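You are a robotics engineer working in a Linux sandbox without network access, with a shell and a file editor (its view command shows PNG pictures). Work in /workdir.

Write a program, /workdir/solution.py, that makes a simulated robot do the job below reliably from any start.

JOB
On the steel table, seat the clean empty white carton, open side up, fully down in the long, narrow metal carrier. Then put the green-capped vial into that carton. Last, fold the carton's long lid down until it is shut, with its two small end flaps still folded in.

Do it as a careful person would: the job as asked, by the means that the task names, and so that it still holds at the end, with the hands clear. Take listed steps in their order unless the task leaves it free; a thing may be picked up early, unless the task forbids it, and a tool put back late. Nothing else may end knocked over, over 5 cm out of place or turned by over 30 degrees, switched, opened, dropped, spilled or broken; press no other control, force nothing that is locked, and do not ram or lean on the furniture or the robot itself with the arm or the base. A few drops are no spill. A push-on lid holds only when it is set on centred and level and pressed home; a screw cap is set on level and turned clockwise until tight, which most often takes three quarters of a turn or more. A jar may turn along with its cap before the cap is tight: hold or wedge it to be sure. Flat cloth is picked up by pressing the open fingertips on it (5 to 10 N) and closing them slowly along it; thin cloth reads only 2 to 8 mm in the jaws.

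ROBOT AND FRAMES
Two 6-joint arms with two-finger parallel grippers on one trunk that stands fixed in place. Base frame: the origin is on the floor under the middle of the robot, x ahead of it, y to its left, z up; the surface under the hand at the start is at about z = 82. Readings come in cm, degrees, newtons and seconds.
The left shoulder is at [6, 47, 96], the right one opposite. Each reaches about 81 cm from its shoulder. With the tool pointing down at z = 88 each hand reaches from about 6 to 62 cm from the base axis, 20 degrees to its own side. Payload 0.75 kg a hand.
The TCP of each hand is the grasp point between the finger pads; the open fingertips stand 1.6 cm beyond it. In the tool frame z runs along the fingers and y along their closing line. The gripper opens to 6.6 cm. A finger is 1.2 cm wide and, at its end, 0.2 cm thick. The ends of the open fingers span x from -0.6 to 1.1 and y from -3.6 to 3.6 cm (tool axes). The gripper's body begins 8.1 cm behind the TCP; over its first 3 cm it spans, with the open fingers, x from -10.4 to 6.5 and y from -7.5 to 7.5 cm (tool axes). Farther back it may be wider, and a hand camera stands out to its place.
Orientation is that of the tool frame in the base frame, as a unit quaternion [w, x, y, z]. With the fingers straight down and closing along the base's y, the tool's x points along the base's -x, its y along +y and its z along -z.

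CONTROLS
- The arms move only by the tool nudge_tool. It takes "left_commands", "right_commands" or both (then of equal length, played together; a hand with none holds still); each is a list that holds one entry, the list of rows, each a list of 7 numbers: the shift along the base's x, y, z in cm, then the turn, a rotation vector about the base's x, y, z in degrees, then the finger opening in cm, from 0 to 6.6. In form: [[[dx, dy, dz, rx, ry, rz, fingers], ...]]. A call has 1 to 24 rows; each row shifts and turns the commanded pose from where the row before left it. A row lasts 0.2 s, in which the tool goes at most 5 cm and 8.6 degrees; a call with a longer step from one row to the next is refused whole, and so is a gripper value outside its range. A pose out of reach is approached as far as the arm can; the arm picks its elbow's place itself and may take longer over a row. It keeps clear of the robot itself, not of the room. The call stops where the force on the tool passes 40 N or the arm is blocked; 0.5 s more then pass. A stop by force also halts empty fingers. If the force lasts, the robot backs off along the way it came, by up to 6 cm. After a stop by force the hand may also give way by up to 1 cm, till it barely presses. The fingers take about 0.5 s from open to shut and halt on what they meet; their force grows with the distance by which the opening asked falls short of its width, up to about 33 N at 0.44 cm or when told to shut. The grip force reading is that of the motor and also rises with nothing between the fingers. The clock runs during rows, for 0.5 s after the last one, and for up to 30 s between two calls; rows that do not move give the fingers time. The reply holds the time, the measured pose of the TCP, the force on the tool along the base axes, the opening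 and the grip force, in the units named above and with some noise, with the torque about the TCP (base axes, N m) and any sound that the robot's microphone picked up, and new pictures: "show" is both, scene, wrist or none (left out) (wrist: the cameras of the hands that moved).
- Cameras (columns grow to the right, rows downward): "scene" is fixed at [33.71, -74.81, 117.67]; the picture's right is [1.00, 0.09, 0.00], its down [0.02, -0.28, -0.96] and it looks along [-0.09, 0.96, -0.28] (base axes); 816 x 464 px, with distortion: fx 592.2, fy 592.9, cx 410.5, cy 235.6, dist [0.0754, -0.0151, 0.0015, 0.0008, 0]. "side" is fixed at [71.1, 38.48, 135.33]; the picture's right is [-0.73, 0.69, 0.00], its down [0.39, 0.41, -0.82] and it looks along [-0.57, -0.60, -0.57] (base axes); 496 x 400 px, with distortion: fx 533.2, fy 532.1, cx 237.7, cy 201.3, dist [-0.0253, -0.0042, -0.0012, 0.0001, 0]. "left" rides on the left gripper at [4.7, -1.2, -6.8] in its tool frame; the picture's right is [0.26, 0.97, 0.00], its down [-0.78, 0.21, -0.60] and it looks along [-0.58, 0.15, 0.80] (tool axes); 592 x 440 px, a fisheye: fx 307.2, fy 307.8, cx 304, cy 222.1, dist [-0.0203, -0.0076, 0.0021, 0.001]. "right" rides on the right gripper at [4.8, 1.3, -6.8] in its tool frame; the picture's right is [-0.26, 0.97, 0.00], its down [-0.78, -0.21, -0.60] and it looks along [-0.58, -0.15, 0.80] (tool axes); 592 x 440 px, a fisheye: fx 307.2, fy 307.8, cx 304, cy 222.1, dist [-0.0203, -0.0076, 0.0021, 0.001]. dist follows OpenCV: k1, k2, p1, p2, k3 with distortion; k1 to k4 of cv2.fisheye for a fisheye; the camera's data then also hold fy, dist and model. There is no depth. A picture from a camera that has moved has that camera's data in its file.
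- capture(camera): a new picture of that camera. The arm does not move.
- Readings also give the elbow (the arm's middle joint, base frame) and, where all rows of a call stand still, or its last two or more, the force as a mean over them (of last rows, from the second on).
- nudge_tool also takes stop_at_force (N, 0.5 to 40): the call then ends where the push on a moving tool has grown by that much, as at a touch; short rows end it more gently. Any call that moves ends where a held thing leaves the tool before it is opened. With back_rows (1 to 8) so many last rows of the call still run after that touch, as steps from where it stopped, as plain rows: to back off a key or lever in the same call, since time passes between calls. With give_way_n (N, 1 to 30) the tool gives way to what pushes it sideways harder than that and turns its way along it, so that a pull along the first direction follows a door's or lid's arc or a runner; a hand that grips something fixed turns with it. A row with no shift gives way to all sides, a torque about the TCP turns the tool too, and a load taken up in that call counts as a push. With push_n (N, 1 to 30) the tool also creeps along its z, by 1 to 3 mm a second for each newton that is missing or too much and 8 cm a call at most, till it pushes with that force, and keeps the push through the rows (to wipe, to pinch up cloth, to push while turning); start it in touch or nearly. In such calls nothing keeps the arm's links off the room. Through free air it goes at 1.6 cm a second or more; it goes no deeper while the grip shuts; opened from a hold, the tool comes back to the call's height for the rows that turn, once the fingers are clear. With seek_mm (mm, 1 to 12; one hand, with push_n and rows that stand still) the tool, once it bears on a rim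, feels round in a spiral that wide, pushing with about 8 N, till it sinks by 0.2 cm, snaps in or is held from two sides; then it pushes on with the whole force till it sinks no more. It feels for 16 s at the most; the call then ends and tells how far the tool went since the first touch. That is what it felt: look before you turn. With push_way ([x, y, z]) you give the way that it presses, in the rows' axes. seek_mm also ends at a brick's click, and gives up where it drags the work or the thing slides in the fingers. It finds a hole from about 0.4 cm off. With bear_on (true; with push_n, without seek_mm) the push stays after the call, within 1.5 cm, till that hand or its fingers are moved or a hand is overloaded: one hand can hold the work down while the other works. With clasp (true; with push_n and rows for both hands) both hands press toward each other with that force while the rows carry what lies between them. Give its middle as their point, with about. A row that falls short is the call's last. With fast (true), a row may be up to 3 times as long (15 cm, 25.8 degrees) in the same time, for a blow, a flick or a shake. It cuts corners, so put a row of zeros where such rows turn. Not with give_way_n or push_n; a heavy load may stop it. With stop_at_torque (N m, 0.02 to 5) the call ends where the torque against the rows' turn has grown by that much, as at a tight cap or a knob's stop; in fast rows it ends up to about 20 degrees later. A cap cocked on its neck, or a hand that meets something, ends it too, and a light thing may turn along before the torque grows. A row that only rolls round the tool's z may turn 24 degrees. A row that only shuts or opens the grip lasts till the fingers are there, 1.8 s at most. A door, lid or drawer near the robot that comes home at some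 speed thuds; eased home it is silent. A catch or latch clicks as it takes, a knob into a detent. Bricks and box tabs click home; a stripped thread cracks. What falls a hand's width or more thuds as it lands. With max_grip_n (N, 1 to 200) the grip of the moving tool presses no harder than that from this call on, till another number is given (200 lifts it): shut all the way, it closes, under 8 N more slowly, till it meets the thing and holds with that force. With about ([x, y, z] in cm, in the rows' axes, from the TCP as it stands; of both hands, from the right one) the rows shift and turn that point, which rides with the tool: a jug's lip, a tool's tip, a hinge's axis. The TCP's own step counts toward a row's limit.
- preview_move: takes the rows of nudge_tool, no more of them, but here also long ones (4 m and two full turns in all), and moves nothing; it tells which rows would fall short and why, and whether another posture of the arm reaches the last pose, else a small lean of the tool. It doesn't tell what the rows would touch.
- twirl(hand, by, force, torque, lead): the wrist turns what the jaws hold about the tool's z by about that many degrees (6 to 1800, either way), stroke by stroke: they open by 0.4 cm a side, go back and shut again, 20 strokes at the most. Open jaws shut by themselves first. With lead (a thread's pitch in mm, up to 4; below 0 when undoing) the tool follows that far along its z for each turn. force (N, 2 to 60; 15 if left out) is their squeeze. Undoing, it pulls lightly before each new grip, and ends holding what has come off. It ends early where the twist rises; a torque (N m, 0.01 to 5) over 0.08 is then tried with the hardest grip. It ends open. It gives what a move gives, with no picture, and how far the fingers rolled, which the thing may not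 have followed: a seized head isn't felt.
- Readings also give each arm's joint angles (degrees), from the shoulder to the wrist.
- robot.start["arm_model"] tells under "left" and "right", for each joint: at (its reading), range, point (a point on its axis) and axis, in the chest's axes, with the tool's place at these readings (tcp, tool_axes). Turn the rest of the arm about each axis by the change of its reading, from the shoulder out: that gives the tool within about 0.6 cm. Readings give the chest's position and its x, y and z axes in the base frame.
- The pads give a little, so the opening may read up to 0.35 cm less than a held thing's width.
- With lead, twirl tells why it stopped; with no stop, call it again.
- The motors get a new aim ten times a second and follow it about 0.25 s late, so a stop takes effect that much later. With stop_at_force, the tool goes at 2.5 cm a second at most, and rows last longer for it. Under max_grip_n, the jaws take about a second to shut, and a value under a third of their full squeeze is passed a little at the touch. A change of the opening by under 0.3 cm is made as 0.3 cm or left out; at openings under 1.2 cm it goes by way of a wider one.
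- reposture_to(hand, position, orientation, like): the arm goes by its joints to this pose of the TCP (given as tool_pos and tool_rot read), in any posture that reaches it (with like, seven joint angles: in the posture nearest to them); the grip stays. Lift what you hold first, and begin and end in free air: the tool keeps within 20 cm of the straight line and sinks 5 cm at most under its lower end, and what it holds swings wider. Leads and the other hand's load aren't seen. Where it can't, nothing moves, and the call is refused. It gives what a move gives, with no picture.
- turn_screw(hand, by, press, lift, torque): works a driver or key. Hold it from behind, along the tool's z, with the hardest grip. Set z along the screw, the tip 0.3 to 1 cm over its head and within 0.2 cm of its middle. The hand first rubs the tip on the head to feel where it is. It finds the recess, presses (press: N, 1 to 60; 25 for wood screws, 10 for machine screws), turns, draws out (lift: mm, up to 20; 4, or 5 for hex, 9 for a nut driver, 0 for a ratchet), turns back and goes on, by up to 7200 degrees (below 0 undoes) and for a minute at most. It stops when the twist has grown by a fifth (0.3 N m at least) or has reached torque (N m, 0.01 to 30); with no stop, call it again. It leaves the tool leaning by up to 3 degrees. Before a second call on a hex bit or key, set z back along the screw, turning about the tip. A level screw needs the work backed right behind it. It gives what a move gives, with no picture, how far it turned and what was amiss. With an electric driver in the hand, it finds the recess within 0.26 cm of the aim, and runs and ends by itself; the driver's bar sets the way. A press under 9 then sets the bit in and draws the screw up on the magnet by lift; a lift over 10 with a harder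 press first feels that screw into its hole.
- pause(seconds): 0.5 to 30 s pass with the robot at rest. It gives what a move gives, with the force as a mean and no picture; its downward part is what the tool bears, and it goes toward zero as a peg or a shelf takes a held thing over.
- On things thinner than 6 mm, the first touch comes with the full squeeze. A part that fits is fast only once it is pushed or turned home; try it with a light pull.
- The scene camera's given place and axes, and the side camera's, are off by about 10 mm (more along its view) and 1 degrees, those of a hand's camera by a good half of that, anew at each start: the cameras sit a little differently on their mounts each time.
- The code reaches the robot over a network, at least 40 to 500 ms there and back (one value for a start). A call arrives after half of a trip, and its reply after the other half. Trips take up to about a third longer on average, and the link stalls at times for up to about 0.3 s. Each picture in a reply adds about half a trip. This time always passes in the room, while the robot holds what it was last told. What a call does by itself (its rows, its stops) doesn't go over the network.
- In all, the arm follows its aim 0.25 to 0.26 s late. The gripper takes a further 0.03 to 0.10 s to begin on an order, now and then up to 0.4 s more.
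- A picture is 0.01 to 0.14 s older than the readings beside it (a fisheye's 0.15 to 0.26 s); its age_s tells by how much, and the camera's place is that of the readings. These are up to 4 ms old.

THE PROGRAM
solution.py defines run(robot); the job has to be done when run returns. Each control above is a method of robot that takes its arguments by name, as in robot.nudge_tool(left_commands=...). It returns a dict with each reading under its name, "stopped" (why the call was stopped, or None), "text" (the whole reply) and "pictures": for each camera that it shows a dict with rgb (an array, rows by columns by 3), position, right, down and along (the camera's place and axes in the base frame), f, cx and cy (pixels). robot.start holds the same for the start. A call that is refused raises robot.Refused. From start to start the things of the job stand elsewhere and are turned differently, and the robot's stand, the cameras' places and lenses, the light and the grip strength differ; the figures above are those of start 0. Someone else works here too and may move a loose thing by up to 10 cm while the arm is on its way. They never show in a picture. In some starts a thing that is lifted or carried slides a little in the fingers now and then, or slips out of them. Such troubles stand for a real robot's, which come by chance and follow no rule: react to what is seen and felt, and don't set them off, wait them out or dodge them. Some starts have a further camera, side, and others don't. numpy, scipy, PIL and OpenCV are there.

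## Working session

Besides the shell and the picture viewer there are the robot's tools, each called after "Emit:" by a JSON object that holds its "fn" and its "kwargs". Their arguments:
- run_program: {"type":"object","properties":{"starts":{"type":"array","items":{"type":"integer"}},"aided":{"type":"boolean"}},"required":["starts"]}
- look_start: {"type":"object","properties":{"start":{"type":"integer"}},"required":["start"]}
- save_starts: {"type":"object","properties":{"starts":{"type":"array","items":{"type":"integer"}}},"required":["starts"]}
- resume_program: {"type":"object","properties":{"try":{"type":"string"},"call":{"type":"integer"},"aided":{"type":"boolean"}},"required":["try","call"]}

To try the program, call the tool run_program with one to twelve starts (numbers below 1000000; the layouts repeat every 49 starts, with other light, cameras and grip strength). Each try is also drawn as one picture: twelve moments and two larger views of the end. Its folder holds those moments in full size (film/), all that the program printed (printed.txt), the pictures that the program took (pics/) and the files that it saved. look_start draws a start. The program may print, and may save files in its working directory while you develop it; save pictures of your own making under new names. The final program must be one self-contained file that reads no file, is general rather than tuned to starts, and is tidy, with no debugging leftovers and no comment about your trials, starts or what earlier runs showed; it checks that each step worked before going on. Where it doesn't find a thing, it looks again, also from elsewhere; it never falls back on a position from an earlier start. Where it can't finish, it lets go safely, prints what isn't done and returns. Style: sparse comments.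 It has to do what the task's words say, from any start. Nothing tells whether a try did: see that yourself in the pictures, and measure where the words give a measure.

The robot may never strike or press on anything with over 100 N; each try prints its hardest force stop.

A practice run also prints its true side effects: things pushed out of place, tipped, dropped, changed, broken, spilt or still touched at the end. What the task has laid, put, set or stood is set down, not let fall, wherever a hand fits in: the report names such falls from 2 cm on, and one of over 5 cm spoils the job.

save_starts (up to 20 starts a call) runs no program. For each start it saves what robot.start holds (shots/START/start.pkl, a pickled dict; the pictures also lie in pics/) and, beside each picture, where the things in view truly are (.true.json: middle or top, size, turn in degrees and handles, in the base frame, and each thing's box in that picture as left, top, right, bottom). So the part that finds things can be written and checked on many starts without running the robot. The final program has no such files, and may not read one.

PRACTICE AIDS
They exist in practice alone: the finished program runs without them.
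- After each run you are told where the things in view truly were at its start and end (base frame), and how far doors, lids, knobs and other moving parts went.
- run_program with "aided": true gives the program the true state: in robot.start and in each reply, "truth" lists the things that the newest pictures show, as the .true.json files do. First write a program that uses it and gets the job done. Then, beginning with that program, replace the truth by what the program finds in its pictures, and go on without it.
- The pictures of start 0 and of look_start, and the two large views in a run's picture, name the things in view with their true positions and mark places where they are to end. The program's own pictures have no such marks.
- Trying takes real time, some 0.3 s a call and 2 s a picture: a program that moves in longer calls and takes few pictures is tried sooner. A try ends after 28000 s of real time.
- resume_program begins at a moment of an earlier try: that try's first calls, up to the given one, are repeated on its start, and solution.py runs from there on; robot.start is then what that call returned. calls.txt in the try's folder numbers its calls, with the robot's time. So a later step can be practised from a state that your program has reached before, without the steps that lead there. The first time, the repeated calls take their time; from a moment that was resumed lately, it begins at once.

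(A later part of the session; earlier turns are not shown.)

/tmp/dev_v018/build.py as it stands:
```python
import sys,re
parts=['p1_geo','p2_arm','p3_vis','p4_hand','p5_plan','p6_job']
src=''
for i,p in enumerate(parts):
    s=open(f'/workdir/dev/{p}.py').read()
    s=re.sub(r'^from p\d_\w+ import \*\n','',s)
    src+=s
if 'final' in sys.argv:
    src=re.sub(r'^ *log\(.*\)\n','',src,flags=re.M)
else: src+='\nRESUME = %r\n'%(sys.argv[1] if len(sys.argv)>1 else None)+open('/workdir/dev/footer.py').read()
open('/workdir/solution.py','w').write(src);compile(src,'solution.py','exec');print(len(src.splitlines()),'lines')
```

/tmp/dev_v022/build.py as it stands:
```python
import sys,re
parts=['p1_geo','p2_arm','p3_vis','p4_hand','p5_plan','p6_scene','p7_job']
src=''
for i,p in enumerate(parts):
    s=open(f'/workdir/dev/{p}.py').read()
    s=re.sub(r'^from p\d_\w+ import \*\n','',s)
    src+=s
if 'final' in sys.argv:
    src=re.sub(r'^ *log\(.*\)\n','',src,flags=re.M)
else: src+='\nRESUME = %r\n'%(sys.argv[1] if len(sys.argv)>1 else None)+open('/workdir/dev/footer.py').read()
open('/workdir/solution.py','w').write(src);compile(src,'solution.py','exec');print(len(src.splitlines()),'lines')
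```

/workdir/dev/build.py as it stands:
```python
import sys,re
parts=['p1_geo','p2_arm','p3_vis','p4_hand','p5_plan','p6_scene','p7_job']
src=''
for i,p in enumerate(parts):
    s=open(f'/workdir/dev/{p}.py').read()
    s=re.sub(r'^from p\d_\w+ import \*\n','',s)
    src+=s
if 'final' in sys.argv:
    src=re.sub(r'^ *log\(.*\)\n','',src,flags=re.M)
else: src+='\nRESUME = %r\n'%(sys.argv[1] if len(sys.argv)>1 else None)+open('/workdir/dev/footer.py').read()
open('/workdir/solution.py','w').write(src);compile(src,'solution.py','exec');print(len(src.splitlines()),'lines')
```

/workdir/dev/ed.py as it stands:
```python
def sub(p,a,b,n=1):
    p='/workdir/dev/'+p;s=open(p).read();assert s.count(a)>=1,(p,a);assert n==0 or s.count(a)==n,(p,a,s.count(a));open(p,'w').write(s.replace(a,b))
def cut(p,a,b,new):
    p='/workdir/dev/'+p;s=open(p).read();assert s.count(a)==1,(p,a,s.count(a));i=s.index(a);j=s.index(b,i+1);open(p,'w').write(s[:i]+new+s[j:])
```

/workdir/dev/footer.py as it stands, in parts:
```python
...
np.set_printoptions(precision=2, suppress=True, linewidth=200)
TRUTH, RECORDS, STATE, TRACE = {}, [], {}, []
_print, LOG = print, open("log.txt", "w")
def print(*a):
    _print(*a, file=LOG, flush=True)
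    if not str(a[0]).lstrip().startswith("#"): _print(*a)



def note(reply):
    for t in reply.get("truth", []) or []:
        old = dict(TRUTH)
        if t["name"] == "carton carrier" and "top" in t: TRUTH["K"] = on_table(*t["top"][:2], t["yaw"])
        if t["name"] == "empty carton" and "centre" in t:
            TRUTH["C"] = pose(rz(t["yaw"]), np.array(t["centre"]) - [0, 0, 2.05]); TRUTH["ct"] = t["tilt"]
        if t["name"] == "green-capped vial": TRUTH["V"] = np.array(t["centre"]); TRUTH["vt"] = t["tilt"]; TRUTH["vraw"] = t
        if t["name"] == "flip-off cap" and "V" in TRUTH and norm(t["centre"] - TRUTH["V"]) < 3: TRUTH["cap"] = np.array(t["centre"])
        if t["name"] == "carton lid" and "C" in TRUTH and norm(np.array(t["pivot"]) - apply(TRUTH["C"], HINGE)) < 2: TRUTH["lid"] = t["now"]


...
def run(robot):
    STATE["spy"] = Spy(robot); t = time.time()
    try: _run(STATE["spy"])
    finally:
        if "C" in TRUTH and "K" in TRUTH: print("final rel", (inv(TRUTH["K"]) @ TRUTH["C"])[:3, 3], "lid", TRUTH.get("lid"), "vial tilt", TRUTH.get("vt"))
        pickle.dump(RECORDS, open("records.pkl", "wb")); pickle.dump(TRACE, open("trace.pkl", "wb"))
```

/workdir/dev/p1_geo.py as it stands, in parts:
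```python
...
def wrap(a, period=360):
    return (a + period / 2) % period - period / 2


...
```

Emit:
{"fn": "run_program", "kwargs": {"starts": [126,178,113,132,139,131], "aided": true}}

```text
start 126: the program ran to its end; ended at 243 s after 170 calls; force stops 0; side effects: none; picture: runs/024_start126/film.png
truly, at the start (base frame, cm): empty carton middle [53.5, 16.4, 84.0], turned -89.0 degrees; carton carrier top [37.4, 8.8, 82.4], turned -141.0 degrees; green-capped vial middle [33.1, -13.8, 83.7], turned -90.0 degrees; empty carton top [53.5, 16.4, 82.2], turned -89.0 degrees; carton lid middle [53.6, 13.3, 87.6], turned to 130.3 degrees (shut 0.0, open 165.0); flip-off cap middle [33.1, -13.8, 85.6], turned -90.0 degrees; carton carrier middle [37.4, 8.8, 83.8], turned -141.0 degrees; front dust flap middle [48.7, 22.0, 87.3], turned to 112.0 degrees (shut 0.0, open 150.0); front dust flap middle [49.0, 16.3, 86.1], turned to -0.0 degrees (shut 0.0, open 150.0); packed vial middle [50.7, 23.0, 84.1], turned 153.0 degrees; packed vial middle [50.9, 21.3, 84.1], turned -75.0 degrees; carton lid middle [55.3, 19.5, 87.7], turned to 125.0 degrees (shut 0.0, open 165.0); packed vial middle [52.8, 23.2, 84.1], turned 81.0 degrees; packed vial middle [53.0, 21.5, 84.1], turned -37.0 degrees; packed vial middle [55.0, 23.3, 84.1], turned 39.0 degrees; packed vial middle [55.1, 21.6, 84.1], turned 126.0 degrees
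truly, at the end (base frame, cm): empty carton middle [37.5, 8.7, 84.4], turned -140.0 degrees; carton carrier top [37.4, 8.8, 82.4], turned -141.0 degrees; green-capped vial middle [37.3, 8.6, 84.3], turned -172.0 degrees; empty carton top [37.5, 8.7, 82.6], turned -140.0 degrees; carton lid middle [37.5, 8.7, 86.6], turned to -0.0 degrees (shut 0.0, open 165.0); front dust flap middle [48.7, 22.0, 87.3], turned to 112.0 degrees (shut 0.0, open 150.0); front dust flap middle [34.6, 12.1, 86.5], turned to -0.0 degrees (shut 0.0, open 150.0); sample box lid middle [54.9, 45.0, 86.8], turned to -0.0 degrees (shut 0.0, open 115.0); start button middle [55.7, -50.5, 88.2], slid to -0.0 (shut 0.0, open 0.4); packed vial middle [50.7, 23.0, 84.1], turned 153.0 degrees; reject tray middle [56.1, -38.5, 84.2], turned -93.0 degrees; packed vial middle [50.9, 21.3, 84.1], turned -75.0 degrees; capless vial middle [57.1, -39.8, 84.1], turned -40.0 degrees; lidded sample box middle [55.1, 45.0, 84.3], turned -94.0 degrees; flip-off cap middle [37.3, 8.6, 86.2], turned -172.0 degrees; packed vial middle [52.8, 23.2, 84.1], turned 81.0 degrees
truly, parts that move: carton lid turns from 0 (shut) to 165 (open) degrees: 130.3 at the start, 130.3 to 130.3 on the way, 130.3 at the end; front dust flap turns from 0 (shut) to 150 (open) degrees: 112 at the start, 112 to 112 on the way, 112 at the end; front dust flap turns from 0 (shut) to 150 (open) degrees: -0 at the start, -0 to -0 on the way, -0 at the end; carton lid turns from 0 (shut) to 165 (open) degrees: 125 at the start, 125 to 125 on the way, 125 at the end; carton lid turns from 0 (shut) to 165 (open) degrees: 130.3 at the start, -0 to 130.3 on the way, -0 at the end; sample box lid turns from 0 (shut) to 115 (open) degrees: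 -0 at the start, -0 to -0 on the way, -0 at the end; tool drawer slides from 0 (shut) to 300 (open) mm: 0 at the start, 0 to 0 on the way, 0 at the end; start button slides from 0 (shut) to 4 (open) mm: -0 at the start, -0 to -0 on the way, -0 at the end
The carton is seated, holds the vial and is shut.
final rel [-0.01  0.14  0.35] lid -0.0 vial tilt 0

start 178: the program ran to its end; ended at 239 s after 175 calls; force stops 0; side effects: none; picture: runs/024_start178/film.png
truly, at the start (base frame, cm): empty carton middle [42.1, 6.4, 84.0], turned -174.0 degrees; carton carrier top [60.3, 2.7, 82.4], turned 32.0 degrees; green-capped vial middle [42.1, -18.8, 83.7], turned -90.0 degrees; empty carton top [42.1, 6.4, 82.2], turned -174.0 degrees; carton lid middle [39.0, 6.1, 87.6], turned to 130.3 degrees (shut 0.0, open 165.0); front dust flap middle [41.6, 10.9, 86.1], turned to -0.0 degrees (shut 0.0, open 150.0); rear dust flap middle [42.5, 1.9, 86.1], turned to -0.0 degrees (shut 0.0, open 150.0); flip-off cap middle [42.1, -18.8, 85.6], turned -90.0 degrees; front dust flap middle [57.7, 17.0, 87.3], turned to 112.0 degrees (shut 0.0, open 150.0); packed vial middle [59.9, 16.3, 84.1], turned -75.0 degrees; packed vial middle [59.7, 18.0, 84.1], turned 153.0 degrees; carton lid middle [64.3, 14.5, 87.7], turned to 125.0 degrees (shut 0.0, open 165.0); tool drawer middle [38.7, -16.8, 70.0], slid to 0.0 (shut 0.0, open 30.0); packed vial middle [62.0, 16.5, 84.1], turned -37.0 degrees; packed vial middle [61.8, 18.2, 84.1], turned 81.0 degrees; carton drawer middle [38.7, 26.4, 70.0], slid to 0.0 (shut 0.0, open 30.0)
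truly, at the end (base frame, cm): empty carton middle [60.0, 2.8, 84.4], turned -149.0 degrees; carton carrier top [60.2, 2.9, 82.4], turned 32.0 degrees; green-capped vial middle [59.0, 4.4, 84.3], turned -44.0 degrees; empty carton top [60.0, 2.8, 82.6], turned -149.0 degrees; carton lid middle [60.0, 2.8, 86.6], turned to -0.0 degrees (shut 0.0, open 165.0); start button middle [55.7, -55.5, 88.2], slid to -0.0 (shut 0.0, open 0.4); front dust flap middle [58.7, 51.1, 87.3], turned to 112.0 degrees (shut 0.0, open 150.0); carton drawer middle [38.7, 26.4, 70.0], slid to 0.0 (shut 0.0, open 30.0); stop button middle [55.7, -62.4, 88.2], slid to -0.0 (shut 0.0, open 0.4); sample box lid middle [63.9, 40.0, 86.8], turned to -0.0 degrees (shut 0.0, open 115.0); front dust flap middle [57.7, 17.0, 87.3], turned to 112.0 degrees (shut 0.0, open 150.0); carton lid middle [65.1, 48.2, 87.7], turned to 125.0 degrees (shut 0.0, open 165.0); lidded sample box middle [64.1, 40.0, 84.3], turned -94.0 degrees; kitchen scale tare button middle [42.4, 74.5, 87.9], slid to -0.0 (shut 0.0, open 0.2); tool drawer middle [38.7, -16.8, 70.0], slid to 0.0 (shut 0.0, open 30.0); power switch middle [63.7, -55.5, 88.8], turned to 90.0 degrees (shut 0.0, open 90.0)
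truly, parts that move: carton lid turns from 0 (shut) to 165 (open) degrees: 130.3 at the start, 130.3 to 130.3 on the way, 130.3 at the end; front dust flap turns from 0 (shut) to 150 (open) degrees: -0 at the start, -0 to -0 on the way, -0 at the end; rear dust flap turns from 0 (shut) to 150 (open) degrees: -0 at the start, -0 to -0 on the way, -0 at the end; front dust flap turns from 0 (shut) to 150 (open) degrees: 112 at the start, 112 to 112 on the way, 112 at the end; carton lid turns from 0 (shut) to 165 (open) degrees: 125 at the start, 125 to 125 on the way, 125 at the end; tool drawer slides from 0 (shut) to 300 (open) mm: 0 at the start, 0 to 0 on the way, 0 at the end; carton drawer slides from 0 (shut) to 300 (open) mm: 0 at the start, 0 to 0 on the way, 0 at the end; front dust flap turns from 0 (shut) to 150 (open) degrees: 112 at the start, 112 to 112 on the way, 112 at the end
The carton is seated, holds the vial and is shut.
final rel [-0.22  0.02  0.35] lid -0.0 vial tilt 0

start 113: the program ran to its end; ended at 244 s after 159 calls; force stops 0; side effects: none; picture: runs/024_start113/film.png
truly, at the start (base frame, cm): empty carton middle [32.9, 24.5, 84.0], turned -99.0 degrees; carton carrier top [35.3, 5.2, 82.4], turned 6.0 degrees; green-capped vial middle [25.5, -13.8, 83.7], turned -90.0 degrees; empty carton top [32.9, 24.5, 82.2], turned -99.0 degrees; carton lid middle [32.4, 21.4, 87.6], turned to 130.3 degrees (shut 0.0, open 165.0); start button middle [50.7, -50.5, 88.2], slid to -0.0 (shut 0.0, open 0.4); stop button middle [50.7, -57.4, 88.2], slid to -0.0 (shut 0.0, open 0.4); capless vial middle [49.5, -39.8, 84.1], turned -40.0 degrees; front dust flap middle [42.1, 56.1, 87.3], turned to 112.0 degrees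 (shut 0.0, open 150.0); reject tray middle [48.5, -38.5, 84.2], turned -93.0 degrees; power switch middle [58.7, -50.5, 88.8], turned to 90.0 degrees (shut 0.0, open 90.0); capless vial middle [51.5, -36.8, 84.1], turned -90.0 degrees; sample box lid middle [47.3, 45.0, 86.8], turned to -0.0 degrees (shut 0.0, open 115.0); carton lid middle [48.5, 53.2, 87.7], turned to 125.0 degrees (shut 0.0, open 165.0); lane feed button middle [50.7, -64.2, 88.2], slid to -0.0 (shut 0.0, open 0.4); speed dial middle [58.7, -57.4, 88.8], turned to 45.0 degrees (shut 0.0, open 90.0)
truly, at the end (base frame, cm): empty carton middle [35.0, 5.0, 84.4], turned 4.0 degrees; carton carrier top [35.3, 5.1, 82.4], turned 6.0 degrees; green-capped vial middle [35.0, 4.9, 84.3], turned -13.0 degrees; empty carton top [35.0, 5.0, 82.6], turned 4.0 degrees; carton lid middle [35.0, 5.0, 86.6], turned to -0.0 degrees (shut 0.0, open 165.0); sample box lid middle [47.3, 45.0, 86.8], turned to -0.0 degrees (shut 0.0, open 115.0); front dust flap middle [41.1, 22.0, 87.3], turned to 112.0 degrees (shut 0.0, open 150.0); front dust flap middle [42.1, 56.1, 87.3], turned to 112.0 degrees (shut 0.0, open 150.0); reject tray middle [48.5, -38.5, 84.2], turned -93.0 degrees; lidded sample box middle [47.5, 45.0, 84.3], turned -94.0 degrees; capless vial middle [49.5, -39.8, 84.1], turned -40.0 degrees; packed vial middle [43.1, 23.0, 84.1], turned 153.0 degrees; carton lid middle [48.5, 53.2, 87.7], turned to 125.0 degrees (shut 0.0, open 165.0); start button middle [50.7, -50.5, 88.2], slid to -0.0 (shut 0.0, open 0.4); packed vial middle [43.3, 21.3, 84.1], turned -75.0 degrees; packed vial middle [45.2, 23.2, 84.1], turned 81.0 degrees
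truly, parts that move: carton lid turns from 0 (shut) to 165 (open) degrees: 130.3 at the start, 130.3 to 130.3 on the way, 130.3 at the end; start button slides from 0 (shut) to 4 (open) mm: -0 at the start, -0 to -0 on the way, -0 at the end; stop button slides from 0 (shut) to 4 (open) mm: -0 at the start, -0 to -0 on the way, -0 at the end; front dust flap turns from 0 (shut) to 150 (open) degrees: 112 at the start, -0 to 112 on the way, -0 at the end; power switch turns from 0 (shut) to 90 (open) degrees: 90 at the start, 90 to 90 on the way, 90 at the end; sample box lid turns from 0 (shut) to 115 (open) degrees: -0 at the start, -0 to -0 on the way, -0 at the end; carton lid turns from 0 (shut) to 165 (open) degrees: 125 at the start, 125 to 125 on the way, 125 at the end; lane feed button slides from 0 (shut) to 4 (open) mm: -0 at the start, -0 to -0 on the way, -0 at the end
The carton is seated, holds the vial and is shut.
final rel [-0.31 -0.07  0.35] lid -0.0 vial tilt 0

start 132: the program ran to its end; ended at 245 s after 163 calls; force stops 0; side effects: none; picture: runs/024_start132/film.png
truly, at the start (base frame, cm): empty carton middle [34.1, 18.5, 84.0], turned 59.0 degrees; carton carrier top [35.8, -7.1, 82.4], turned 80.0 degrees; green-capped vial middle [37.8, -18.8, 83.7], turned -90.0 degrees; empty carton top [34.1, 18.5, 82.2], turned 59.0 degrees; carton lid middle [35.7, 21.2, 87.6], turned to 130.3 degrees (shut 0.0, open 165.0); carton carrier middle [35.8, -7.1, 83.8], turned 80.0 degrees; flip-off cap middle [37.8, -18.8, 85.6], turned -90.0 degrees; front dust flap middle [38.0, 16.2, 86.1], turned to -0.0 degrees (shut 0.0, open 150.0); rear dust flap middle [30.3, 20.9, 86.1], turned to -0.0 degrees (shut 0.0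, open 150.0); tool drawer middle [33.7, -16.8, 70.0], slid to 0.0 (shut 0.0, open 30.0); front dust flap middle [53.4, 17.0, 87.3], turned to 112.0 degrees (shut 0.0, open 150.0); packed vial middle [55.6, 16.3, 84.1], turned -75.0 degrees; carton lid middle [60.0, 14.5, 87.7], turned to 125.0 degrees (shut 0.0, open 165.0); packed vial middle [55.4, 18.0, 84.1], turned 153.0 degrees; transparent box middle [61.3, -18.0, 84.7], turned -88.0 degrees; packed vial middle [57.7, 16.5, 84.1], turned -37.0 degrees
truly, at the end (base frame, cm): empty carton middle [36.0, -7.1, 84.4], turned -100.0 degrees; carton carrier top [35.8, -7.1, 82.4], turned 80.0 degrees; green-capped vial middle [36.2, -7.4, 84.3], turned -68.0 degrees; empty carton top [36.0, -7.1, 82.6], turned -100.0 degrees; carton lid middle [36.0, -7.1, 86.6], turned to -0.0 degrees (shut 0.0, open 165.0); start button middle [50.7, -55.5, 88.2], slid to -0.0 (shut 0.0, open 0.4); front dust flap middle [54.4, 51.1, 87.3], turned to 112.0 degrees (shut 0.0, open 150.0); sample box lid middle [59.6, 40.0, 86.8], turned to -0.0 degrees (shut 0.0, open 115.0); front dust flap middle [31.6, -6.4, 86.5], turned to -0.0 degrees (shut 0.0, open 150.0); flip-off cap middle [36.2, -7.4, 86.2], turned -68.0 degrees; front dust flap middle [53.4, 17.0, 87.3], turned to 112.0 degrees (shut 0.0, open 150.0); rear dust flap middle [40.4, -8.0, 86.5], turned to -0.0 degrees (shut 0.0, open 150.0); stop button middle [50.7, -62.4, 88.2], slid to -0.0 (shut 0.0, open 0.4); carton drawer middle [33.7, 26.4, 70.0], slid to 0.0 (shut 0.0, open 30.0); carton lid middle [60.8, 48.2, 87.7], turned to 125.0 degrees (shut 0.0, open 165.0); lidded sample box middle [59.8, 40.0, 84.3], turned -94.0 degrees
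truly, parts that move: carton lid turns from 0 (shut) to 165 (open) degrees: 130.3 at the start, 130.3 to 130.3 on the way, 130.3 at the end; front dust flap turns from 0 (shut) to 150 (open) degrees: -0 at the start, -0 to -0 on the way, -0 at the end; rear dust flap turns from 0 (shut) to 150 (open) degrees: -0 at the start, -0 to -0 on the way, -0 at the end; tool drawer slides from 0 (shut) to 300 (open) mm: 0 at the start, 0 to 0 on the way, 0 at the end; front dust flap turns from 0 (shut) to 150 (open) degrees: 112 at the start, 112 to 112 on the way, 112 at the end; carton lid turns from 0 (shut) to 165 (open) degrees: 125 at the start, 125 to 125 on the way, 125 at the end; front dust flap turns from 0 (shut) to 150 (open) degrees: 112 at the start, 112 to 112 on the way, 112 at the end; sample box lid turns from 0 (shut) to 115 (open) degrees: -0 at the start, -0 to -0 on the way, -0 at the end
The carton is seated, holds the vial and is shut.
final rel [ 0.03 -0.2   0.35] lid -0.0 vial tilt 0

start 139: the program ran to its end; ended at 202 s after 144 calls; force stops 0; side effects: none; picture: runs/024_start139/film.png
truly, at the start (base frame, cm): empty carton middle [35.2, 6.8, 84.0], turned 25.0 degrees; carton carrier top [32.6, -3.3, 82.4], turned 88.0 degrees; green-capped vial middle [24.1, -18.8, 83.7], turned -90.0 degrees; empty carton top [35.2, 6.8, 82.2], turned 25.0 degrees; carton lid middle [38.0, 8.1, 87.6], turned to 130.3 degrees (shut 0.0, open 165.0); front dust flap middle [39.7, 17.0, 87.3], turned to 112.0 degrees (shut 0.0, open 150.0); carton lid middle [46.3, 14.5, 87.7], turned to 125.0 degrees (shut 0.0, open 165.0); packed vial middle [41.7, 18.0, 84.1], turned 153.0 degrees; packed vial middle [43.8, 18.2,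 84.1], turned 81.0 degrees; packed vial middle [41.9, 16.3, 84.1], turned -75.0 degrees; packed vial middle [46.0, 18.3, 84.1], turned 39.0 degrees; packed vial middle [44.0, 16.5, 84.1], turned -37.0 degrees; rear dust flap middle [52.6, 17.9, 87.3], turned to 118.0 degrees (shut 0.0, open 150.0); packed vial middle [46.1, 16.6, 84.1], turned 126.0 degrees; packed vial middle [48.3, 18.5, 84.1], turned -176.0 degrees; filled carton middle [46.1, 17.5, 84.0], turned -86.0 degrees
truly, at the end (base frame, cm): empty carton middle [32.4, -3.1, 84.4], turned -93.0 degrees; carton carrier top [32.2, -3.3, 82.4], turned 87.0 degrees; green-capped vial middle [32.3, -3.2, 84.3], turned -81.0 degrees; empty carton top [32.4, -3.1, 82.6], turned -93.0 degrees; carton lid middle [32.4, -3.1, 86.6], turned to -0.0 degrees (shut 0.0, open 165.0); sample box lid middle [45.9, 40.0, 86.8], turned to -0.0 degrees (shut 0.0, open 115.0); lidded sample box middle [46.1, 40.0, 84.3], turned -94.0 degrees; front dust flap middle [39.7, 17.0, 87.3], turned to 112.0 degrees (shut 0.0, open 150.0); reject tray middle [47.1, -43.5, 84.2], turned -93.0 degrees; vial rack middle [47.1, -32.5, 82.9], turned -90.0 degrees; capless vial middle [48.1, -44.8, 84.1], turned -40.0 degrees; capless vial middle [50.1, -41.8, 84.1], turned -90.0 degrees; oil-stained carton middle [47.1, 51.2, 84.0], turned -90.0 degrees; packed vial middle [41.7, 18.0, 84.1], turned 153.0 degrees; packed vial middle [43.8, 18.2, 84.1], turned 81.0 degrees; packed vial middle [41.9, 16.3, 84.1], turned -75.0 degrees
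truly, parts that move: carton lid turns from 0 (shut) to 165 (open) degrees: 130.3 at the start, 130.3 to 130.3 on the way, 130.3 at the end; front dust flap turns from 0 (shut) to 150 (open) degrees: 112 at the start, 112 to 112 on the way, 112 at the end; carton lid turns from 0 (shut) to 165 (open) degrees: 125 at the start, 125 to 125 on the way, 125 at the end; rear dust flap turns from 0 (shut) to 150 (open) degrees: 118 at the start, -0 to 118 on the way, -0 at the end; front dust flap turns from 0 (shut) to 150 (open) degrees: 112 at the start, 112 to 112 on the way, 112 at the end; sample box lid turns from 0 (shut) to 115 (open) degrees: -0 at the start, -0 to -0 on the way, -0 at the end; carton lid turns from 0 (shut) to 165 (open) degrees: 125 at the start, 125 to 125 on the way, 125 at the end; front dust flap turns from 0 (shut) to 150 (open) degrees: -0 at the start, -0 to -0 on the way, -0 at the end
The carton is seated, holds the vial and is shut.
final rel [ 0.21 -0.19  0.35] lid -0.0 vial tilt 0

start 131: the program ran to its end; ended at 243 s after 173 calls; force stops 0; side effects: none; picture: runs/024_start131/film.png
truly, at the start (base frame, cm): empty carton middle [43.8, 19.8, 84.0], turned -75.0 degrees; carton carrier top [44.8, -4.1, 82.4], turned 97.0 degrees; green-capped vial middle [38.0, -18.8, 83.7], turned -90.0 degrees; empty carton top [43.8, 19.8, 82.2], turned -75.0 degrees; carton lid middle [44.6, 16.8, 87.6], turned to 130.3 degrees (shut 0.0, open 165.0); flip-off cap middle [38.0, -18.8, 85.6], turned -90.0 degrees; carton carrier middle [44.8, -4.1, 83.8], turned 97.0 degrees; front dust flap middle [39.5, 18.6, 86.1], turned to -0.0 degrees (shut 0.0, open 150.0); rear dust flap middle [48.2, 20.9, 86.1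], turned to -0.0 degrees (shut 0.0, open 150.0); front dust flap middle [53.6, 17.0, 87.3], turned to 112.0 degrees (shut 0.0, open 150.0); tool drawer middle [33.7, -16.8, 70.0], slid to 0.0 (shut 0.0, open 30.0); packed vial middle [55.6, 18.0, 84.1], turned 153.0 degrees; packed vial middle [55.8, 16.3, 84.1], turned -75.0 degrees; packed vial middle [57.7, 18.2, 84.1], turned 81.0 degrees; sample box lid middle [59.8, 40.0, 86.8], turned to -0.0 degrees (shut 0.0, open 115.0); carton lid middle [60.2, 14.5, 87.7], turned to 125.0 degrees (shut 0.0, open 165.0)
truly, at the end (base frame, cm): empty carton middle [44.8, -3.7, 84.4], turned -84.0 degrees; carton carrier top [44.7, -4.1, 82.4], turned 97.0 degrees; green-capped vial middle [44.5, -3.9, 84.3], turned -43.0 degrees; empty carton top [44.8, -3.7, 82.6], turned -84.0 degrees; carton lid middle [44.8, -3.7, 86.6], turned to -0.0 degrees (shut 0.0, open 165.0); start button middle [50.7, -55.5, 88.2], slid to -0.0 (shut 0.0, open 0.4); front dust flap middle [54.6, 51.1, 87.3], turned to 112.0 degrees (shut 0.0, open 150.0); sample box lid middle [59.8, 40.0, 86.8], turned to -0.0 degrees (shut 0.0, open 115.0); stop button middle [50.7, -62.4, 88.2], slid to -0.0 (shut 0.0, open 0.4); front dust flap middle [53.6, 17.0, 87.3], turned to 112.0 degrees (shut 0.0, open 150.0); power switch middle [58.7, -55.5, 88.8], turned to 90.0 degrees (shut 0.0, open 90.0); carton lid middle [61.0, 48.2, 87.7], turned to 125.0 degrees (shut 0.0, open 165.0); lidded sample box middle [60.0, 40.0, 84.3], turned -94.0 degrees; reject tray middle [61.0, -43.5, 84.2], turned -93.0 degrees; vial rack middle [61.0, -32.5, 82.9], turned -90.0 degrees; packed vial middle [55.6, 18.0, 84.1], turned 153.0 degrees
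truly, parts that move: carton lid turns from 0 (shut) to 165 (open) degrees: 130.3 at the start, 130.3 to 130.3 on the way, 130.3 at the end; front dust flap turns from 0 (shut) to 150 (open) degrees: -0 at the start, -0 to -0 on the way, -0 at the end; rear dust flap turns from 0 (shut) to 150 (open) degrees: -0 at the start, -0 to -0 on the way, -0 at the end; front dust flap turns from 0 (shut) to 150 (open) degrees: 112 at the start, 112 to 112 on the way, 112 at the end; tool drawer slides from 0 (shut) to 300 (open) mm: 0 at the start, 0 to 0 on the way, 0 at the end; sample box lid turns from 0 (shut) to 115 (open) degrees: -0 at the start, -0 to -0 on the way, -0 at the end; carton lid turns from 0 (shut) to 165 (open) degrees: 125 at the start, 125 to 125 on the way, 125 at the end; front dust flap turns from 0 (shut) to 150 (open) degrees: 112 at the start, 112 to 112 on the way, 112 at the end
The carton is seated, holds the vial and is shut.
final rel [ 0.38 -0.15  0.35] lid -0.0 vial tilt 0
```

```bash
cd /workdir/dev && python - <<'E'
from ed import *
sub('footer.py','''        old = dict(TRUTH)
''','''        c = t.get("centre")
        if c is not None:
            near = [o for o in SEEN if o["name"] == t["name"] and norm(np.subtract(o["last"], c)) < (1.2 if "vial" in t["name"] and "packed" in t["name"] else 4)]
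            if not near: SEEN.append(dict(name=t["name"], first=c, last=c, a0=t.get("now", t.get("yaw", 0)), far=0, turn=0))
            else:
                o = near[0]; o["last"] = c; o["far"] = max(o["far"], norm(np.subtract(o["first"], c))); o["turn"] = max(o["turn"], abs(wrap(t.get("now", t.get("yaw", 0)) - o["a0"])))
''')
sub('footer.py','TRUTH, RECORDS, STATE, TRACE = {}, [], {}, []','TRUTH, RECORDS, STATE, TRACE, SEEN = {}, [], {}, [], []')
sub('footer.py','''        pickle.dump(RECORDS''','''        print("# touched", [(o["name"], o["first"], round(float(o["far"]), 1), round(float(o["turn"]))) for o in SEEN if (o["far"] > 0.15 or o["turn"] > 1.5) and o["name"] not in ("empty carton", "green-capped vial", "flip-off cap")])
        pickle.dump(RECORDS''')
E
cd ..; python dev/build.py
```

```text
1844 lines
```

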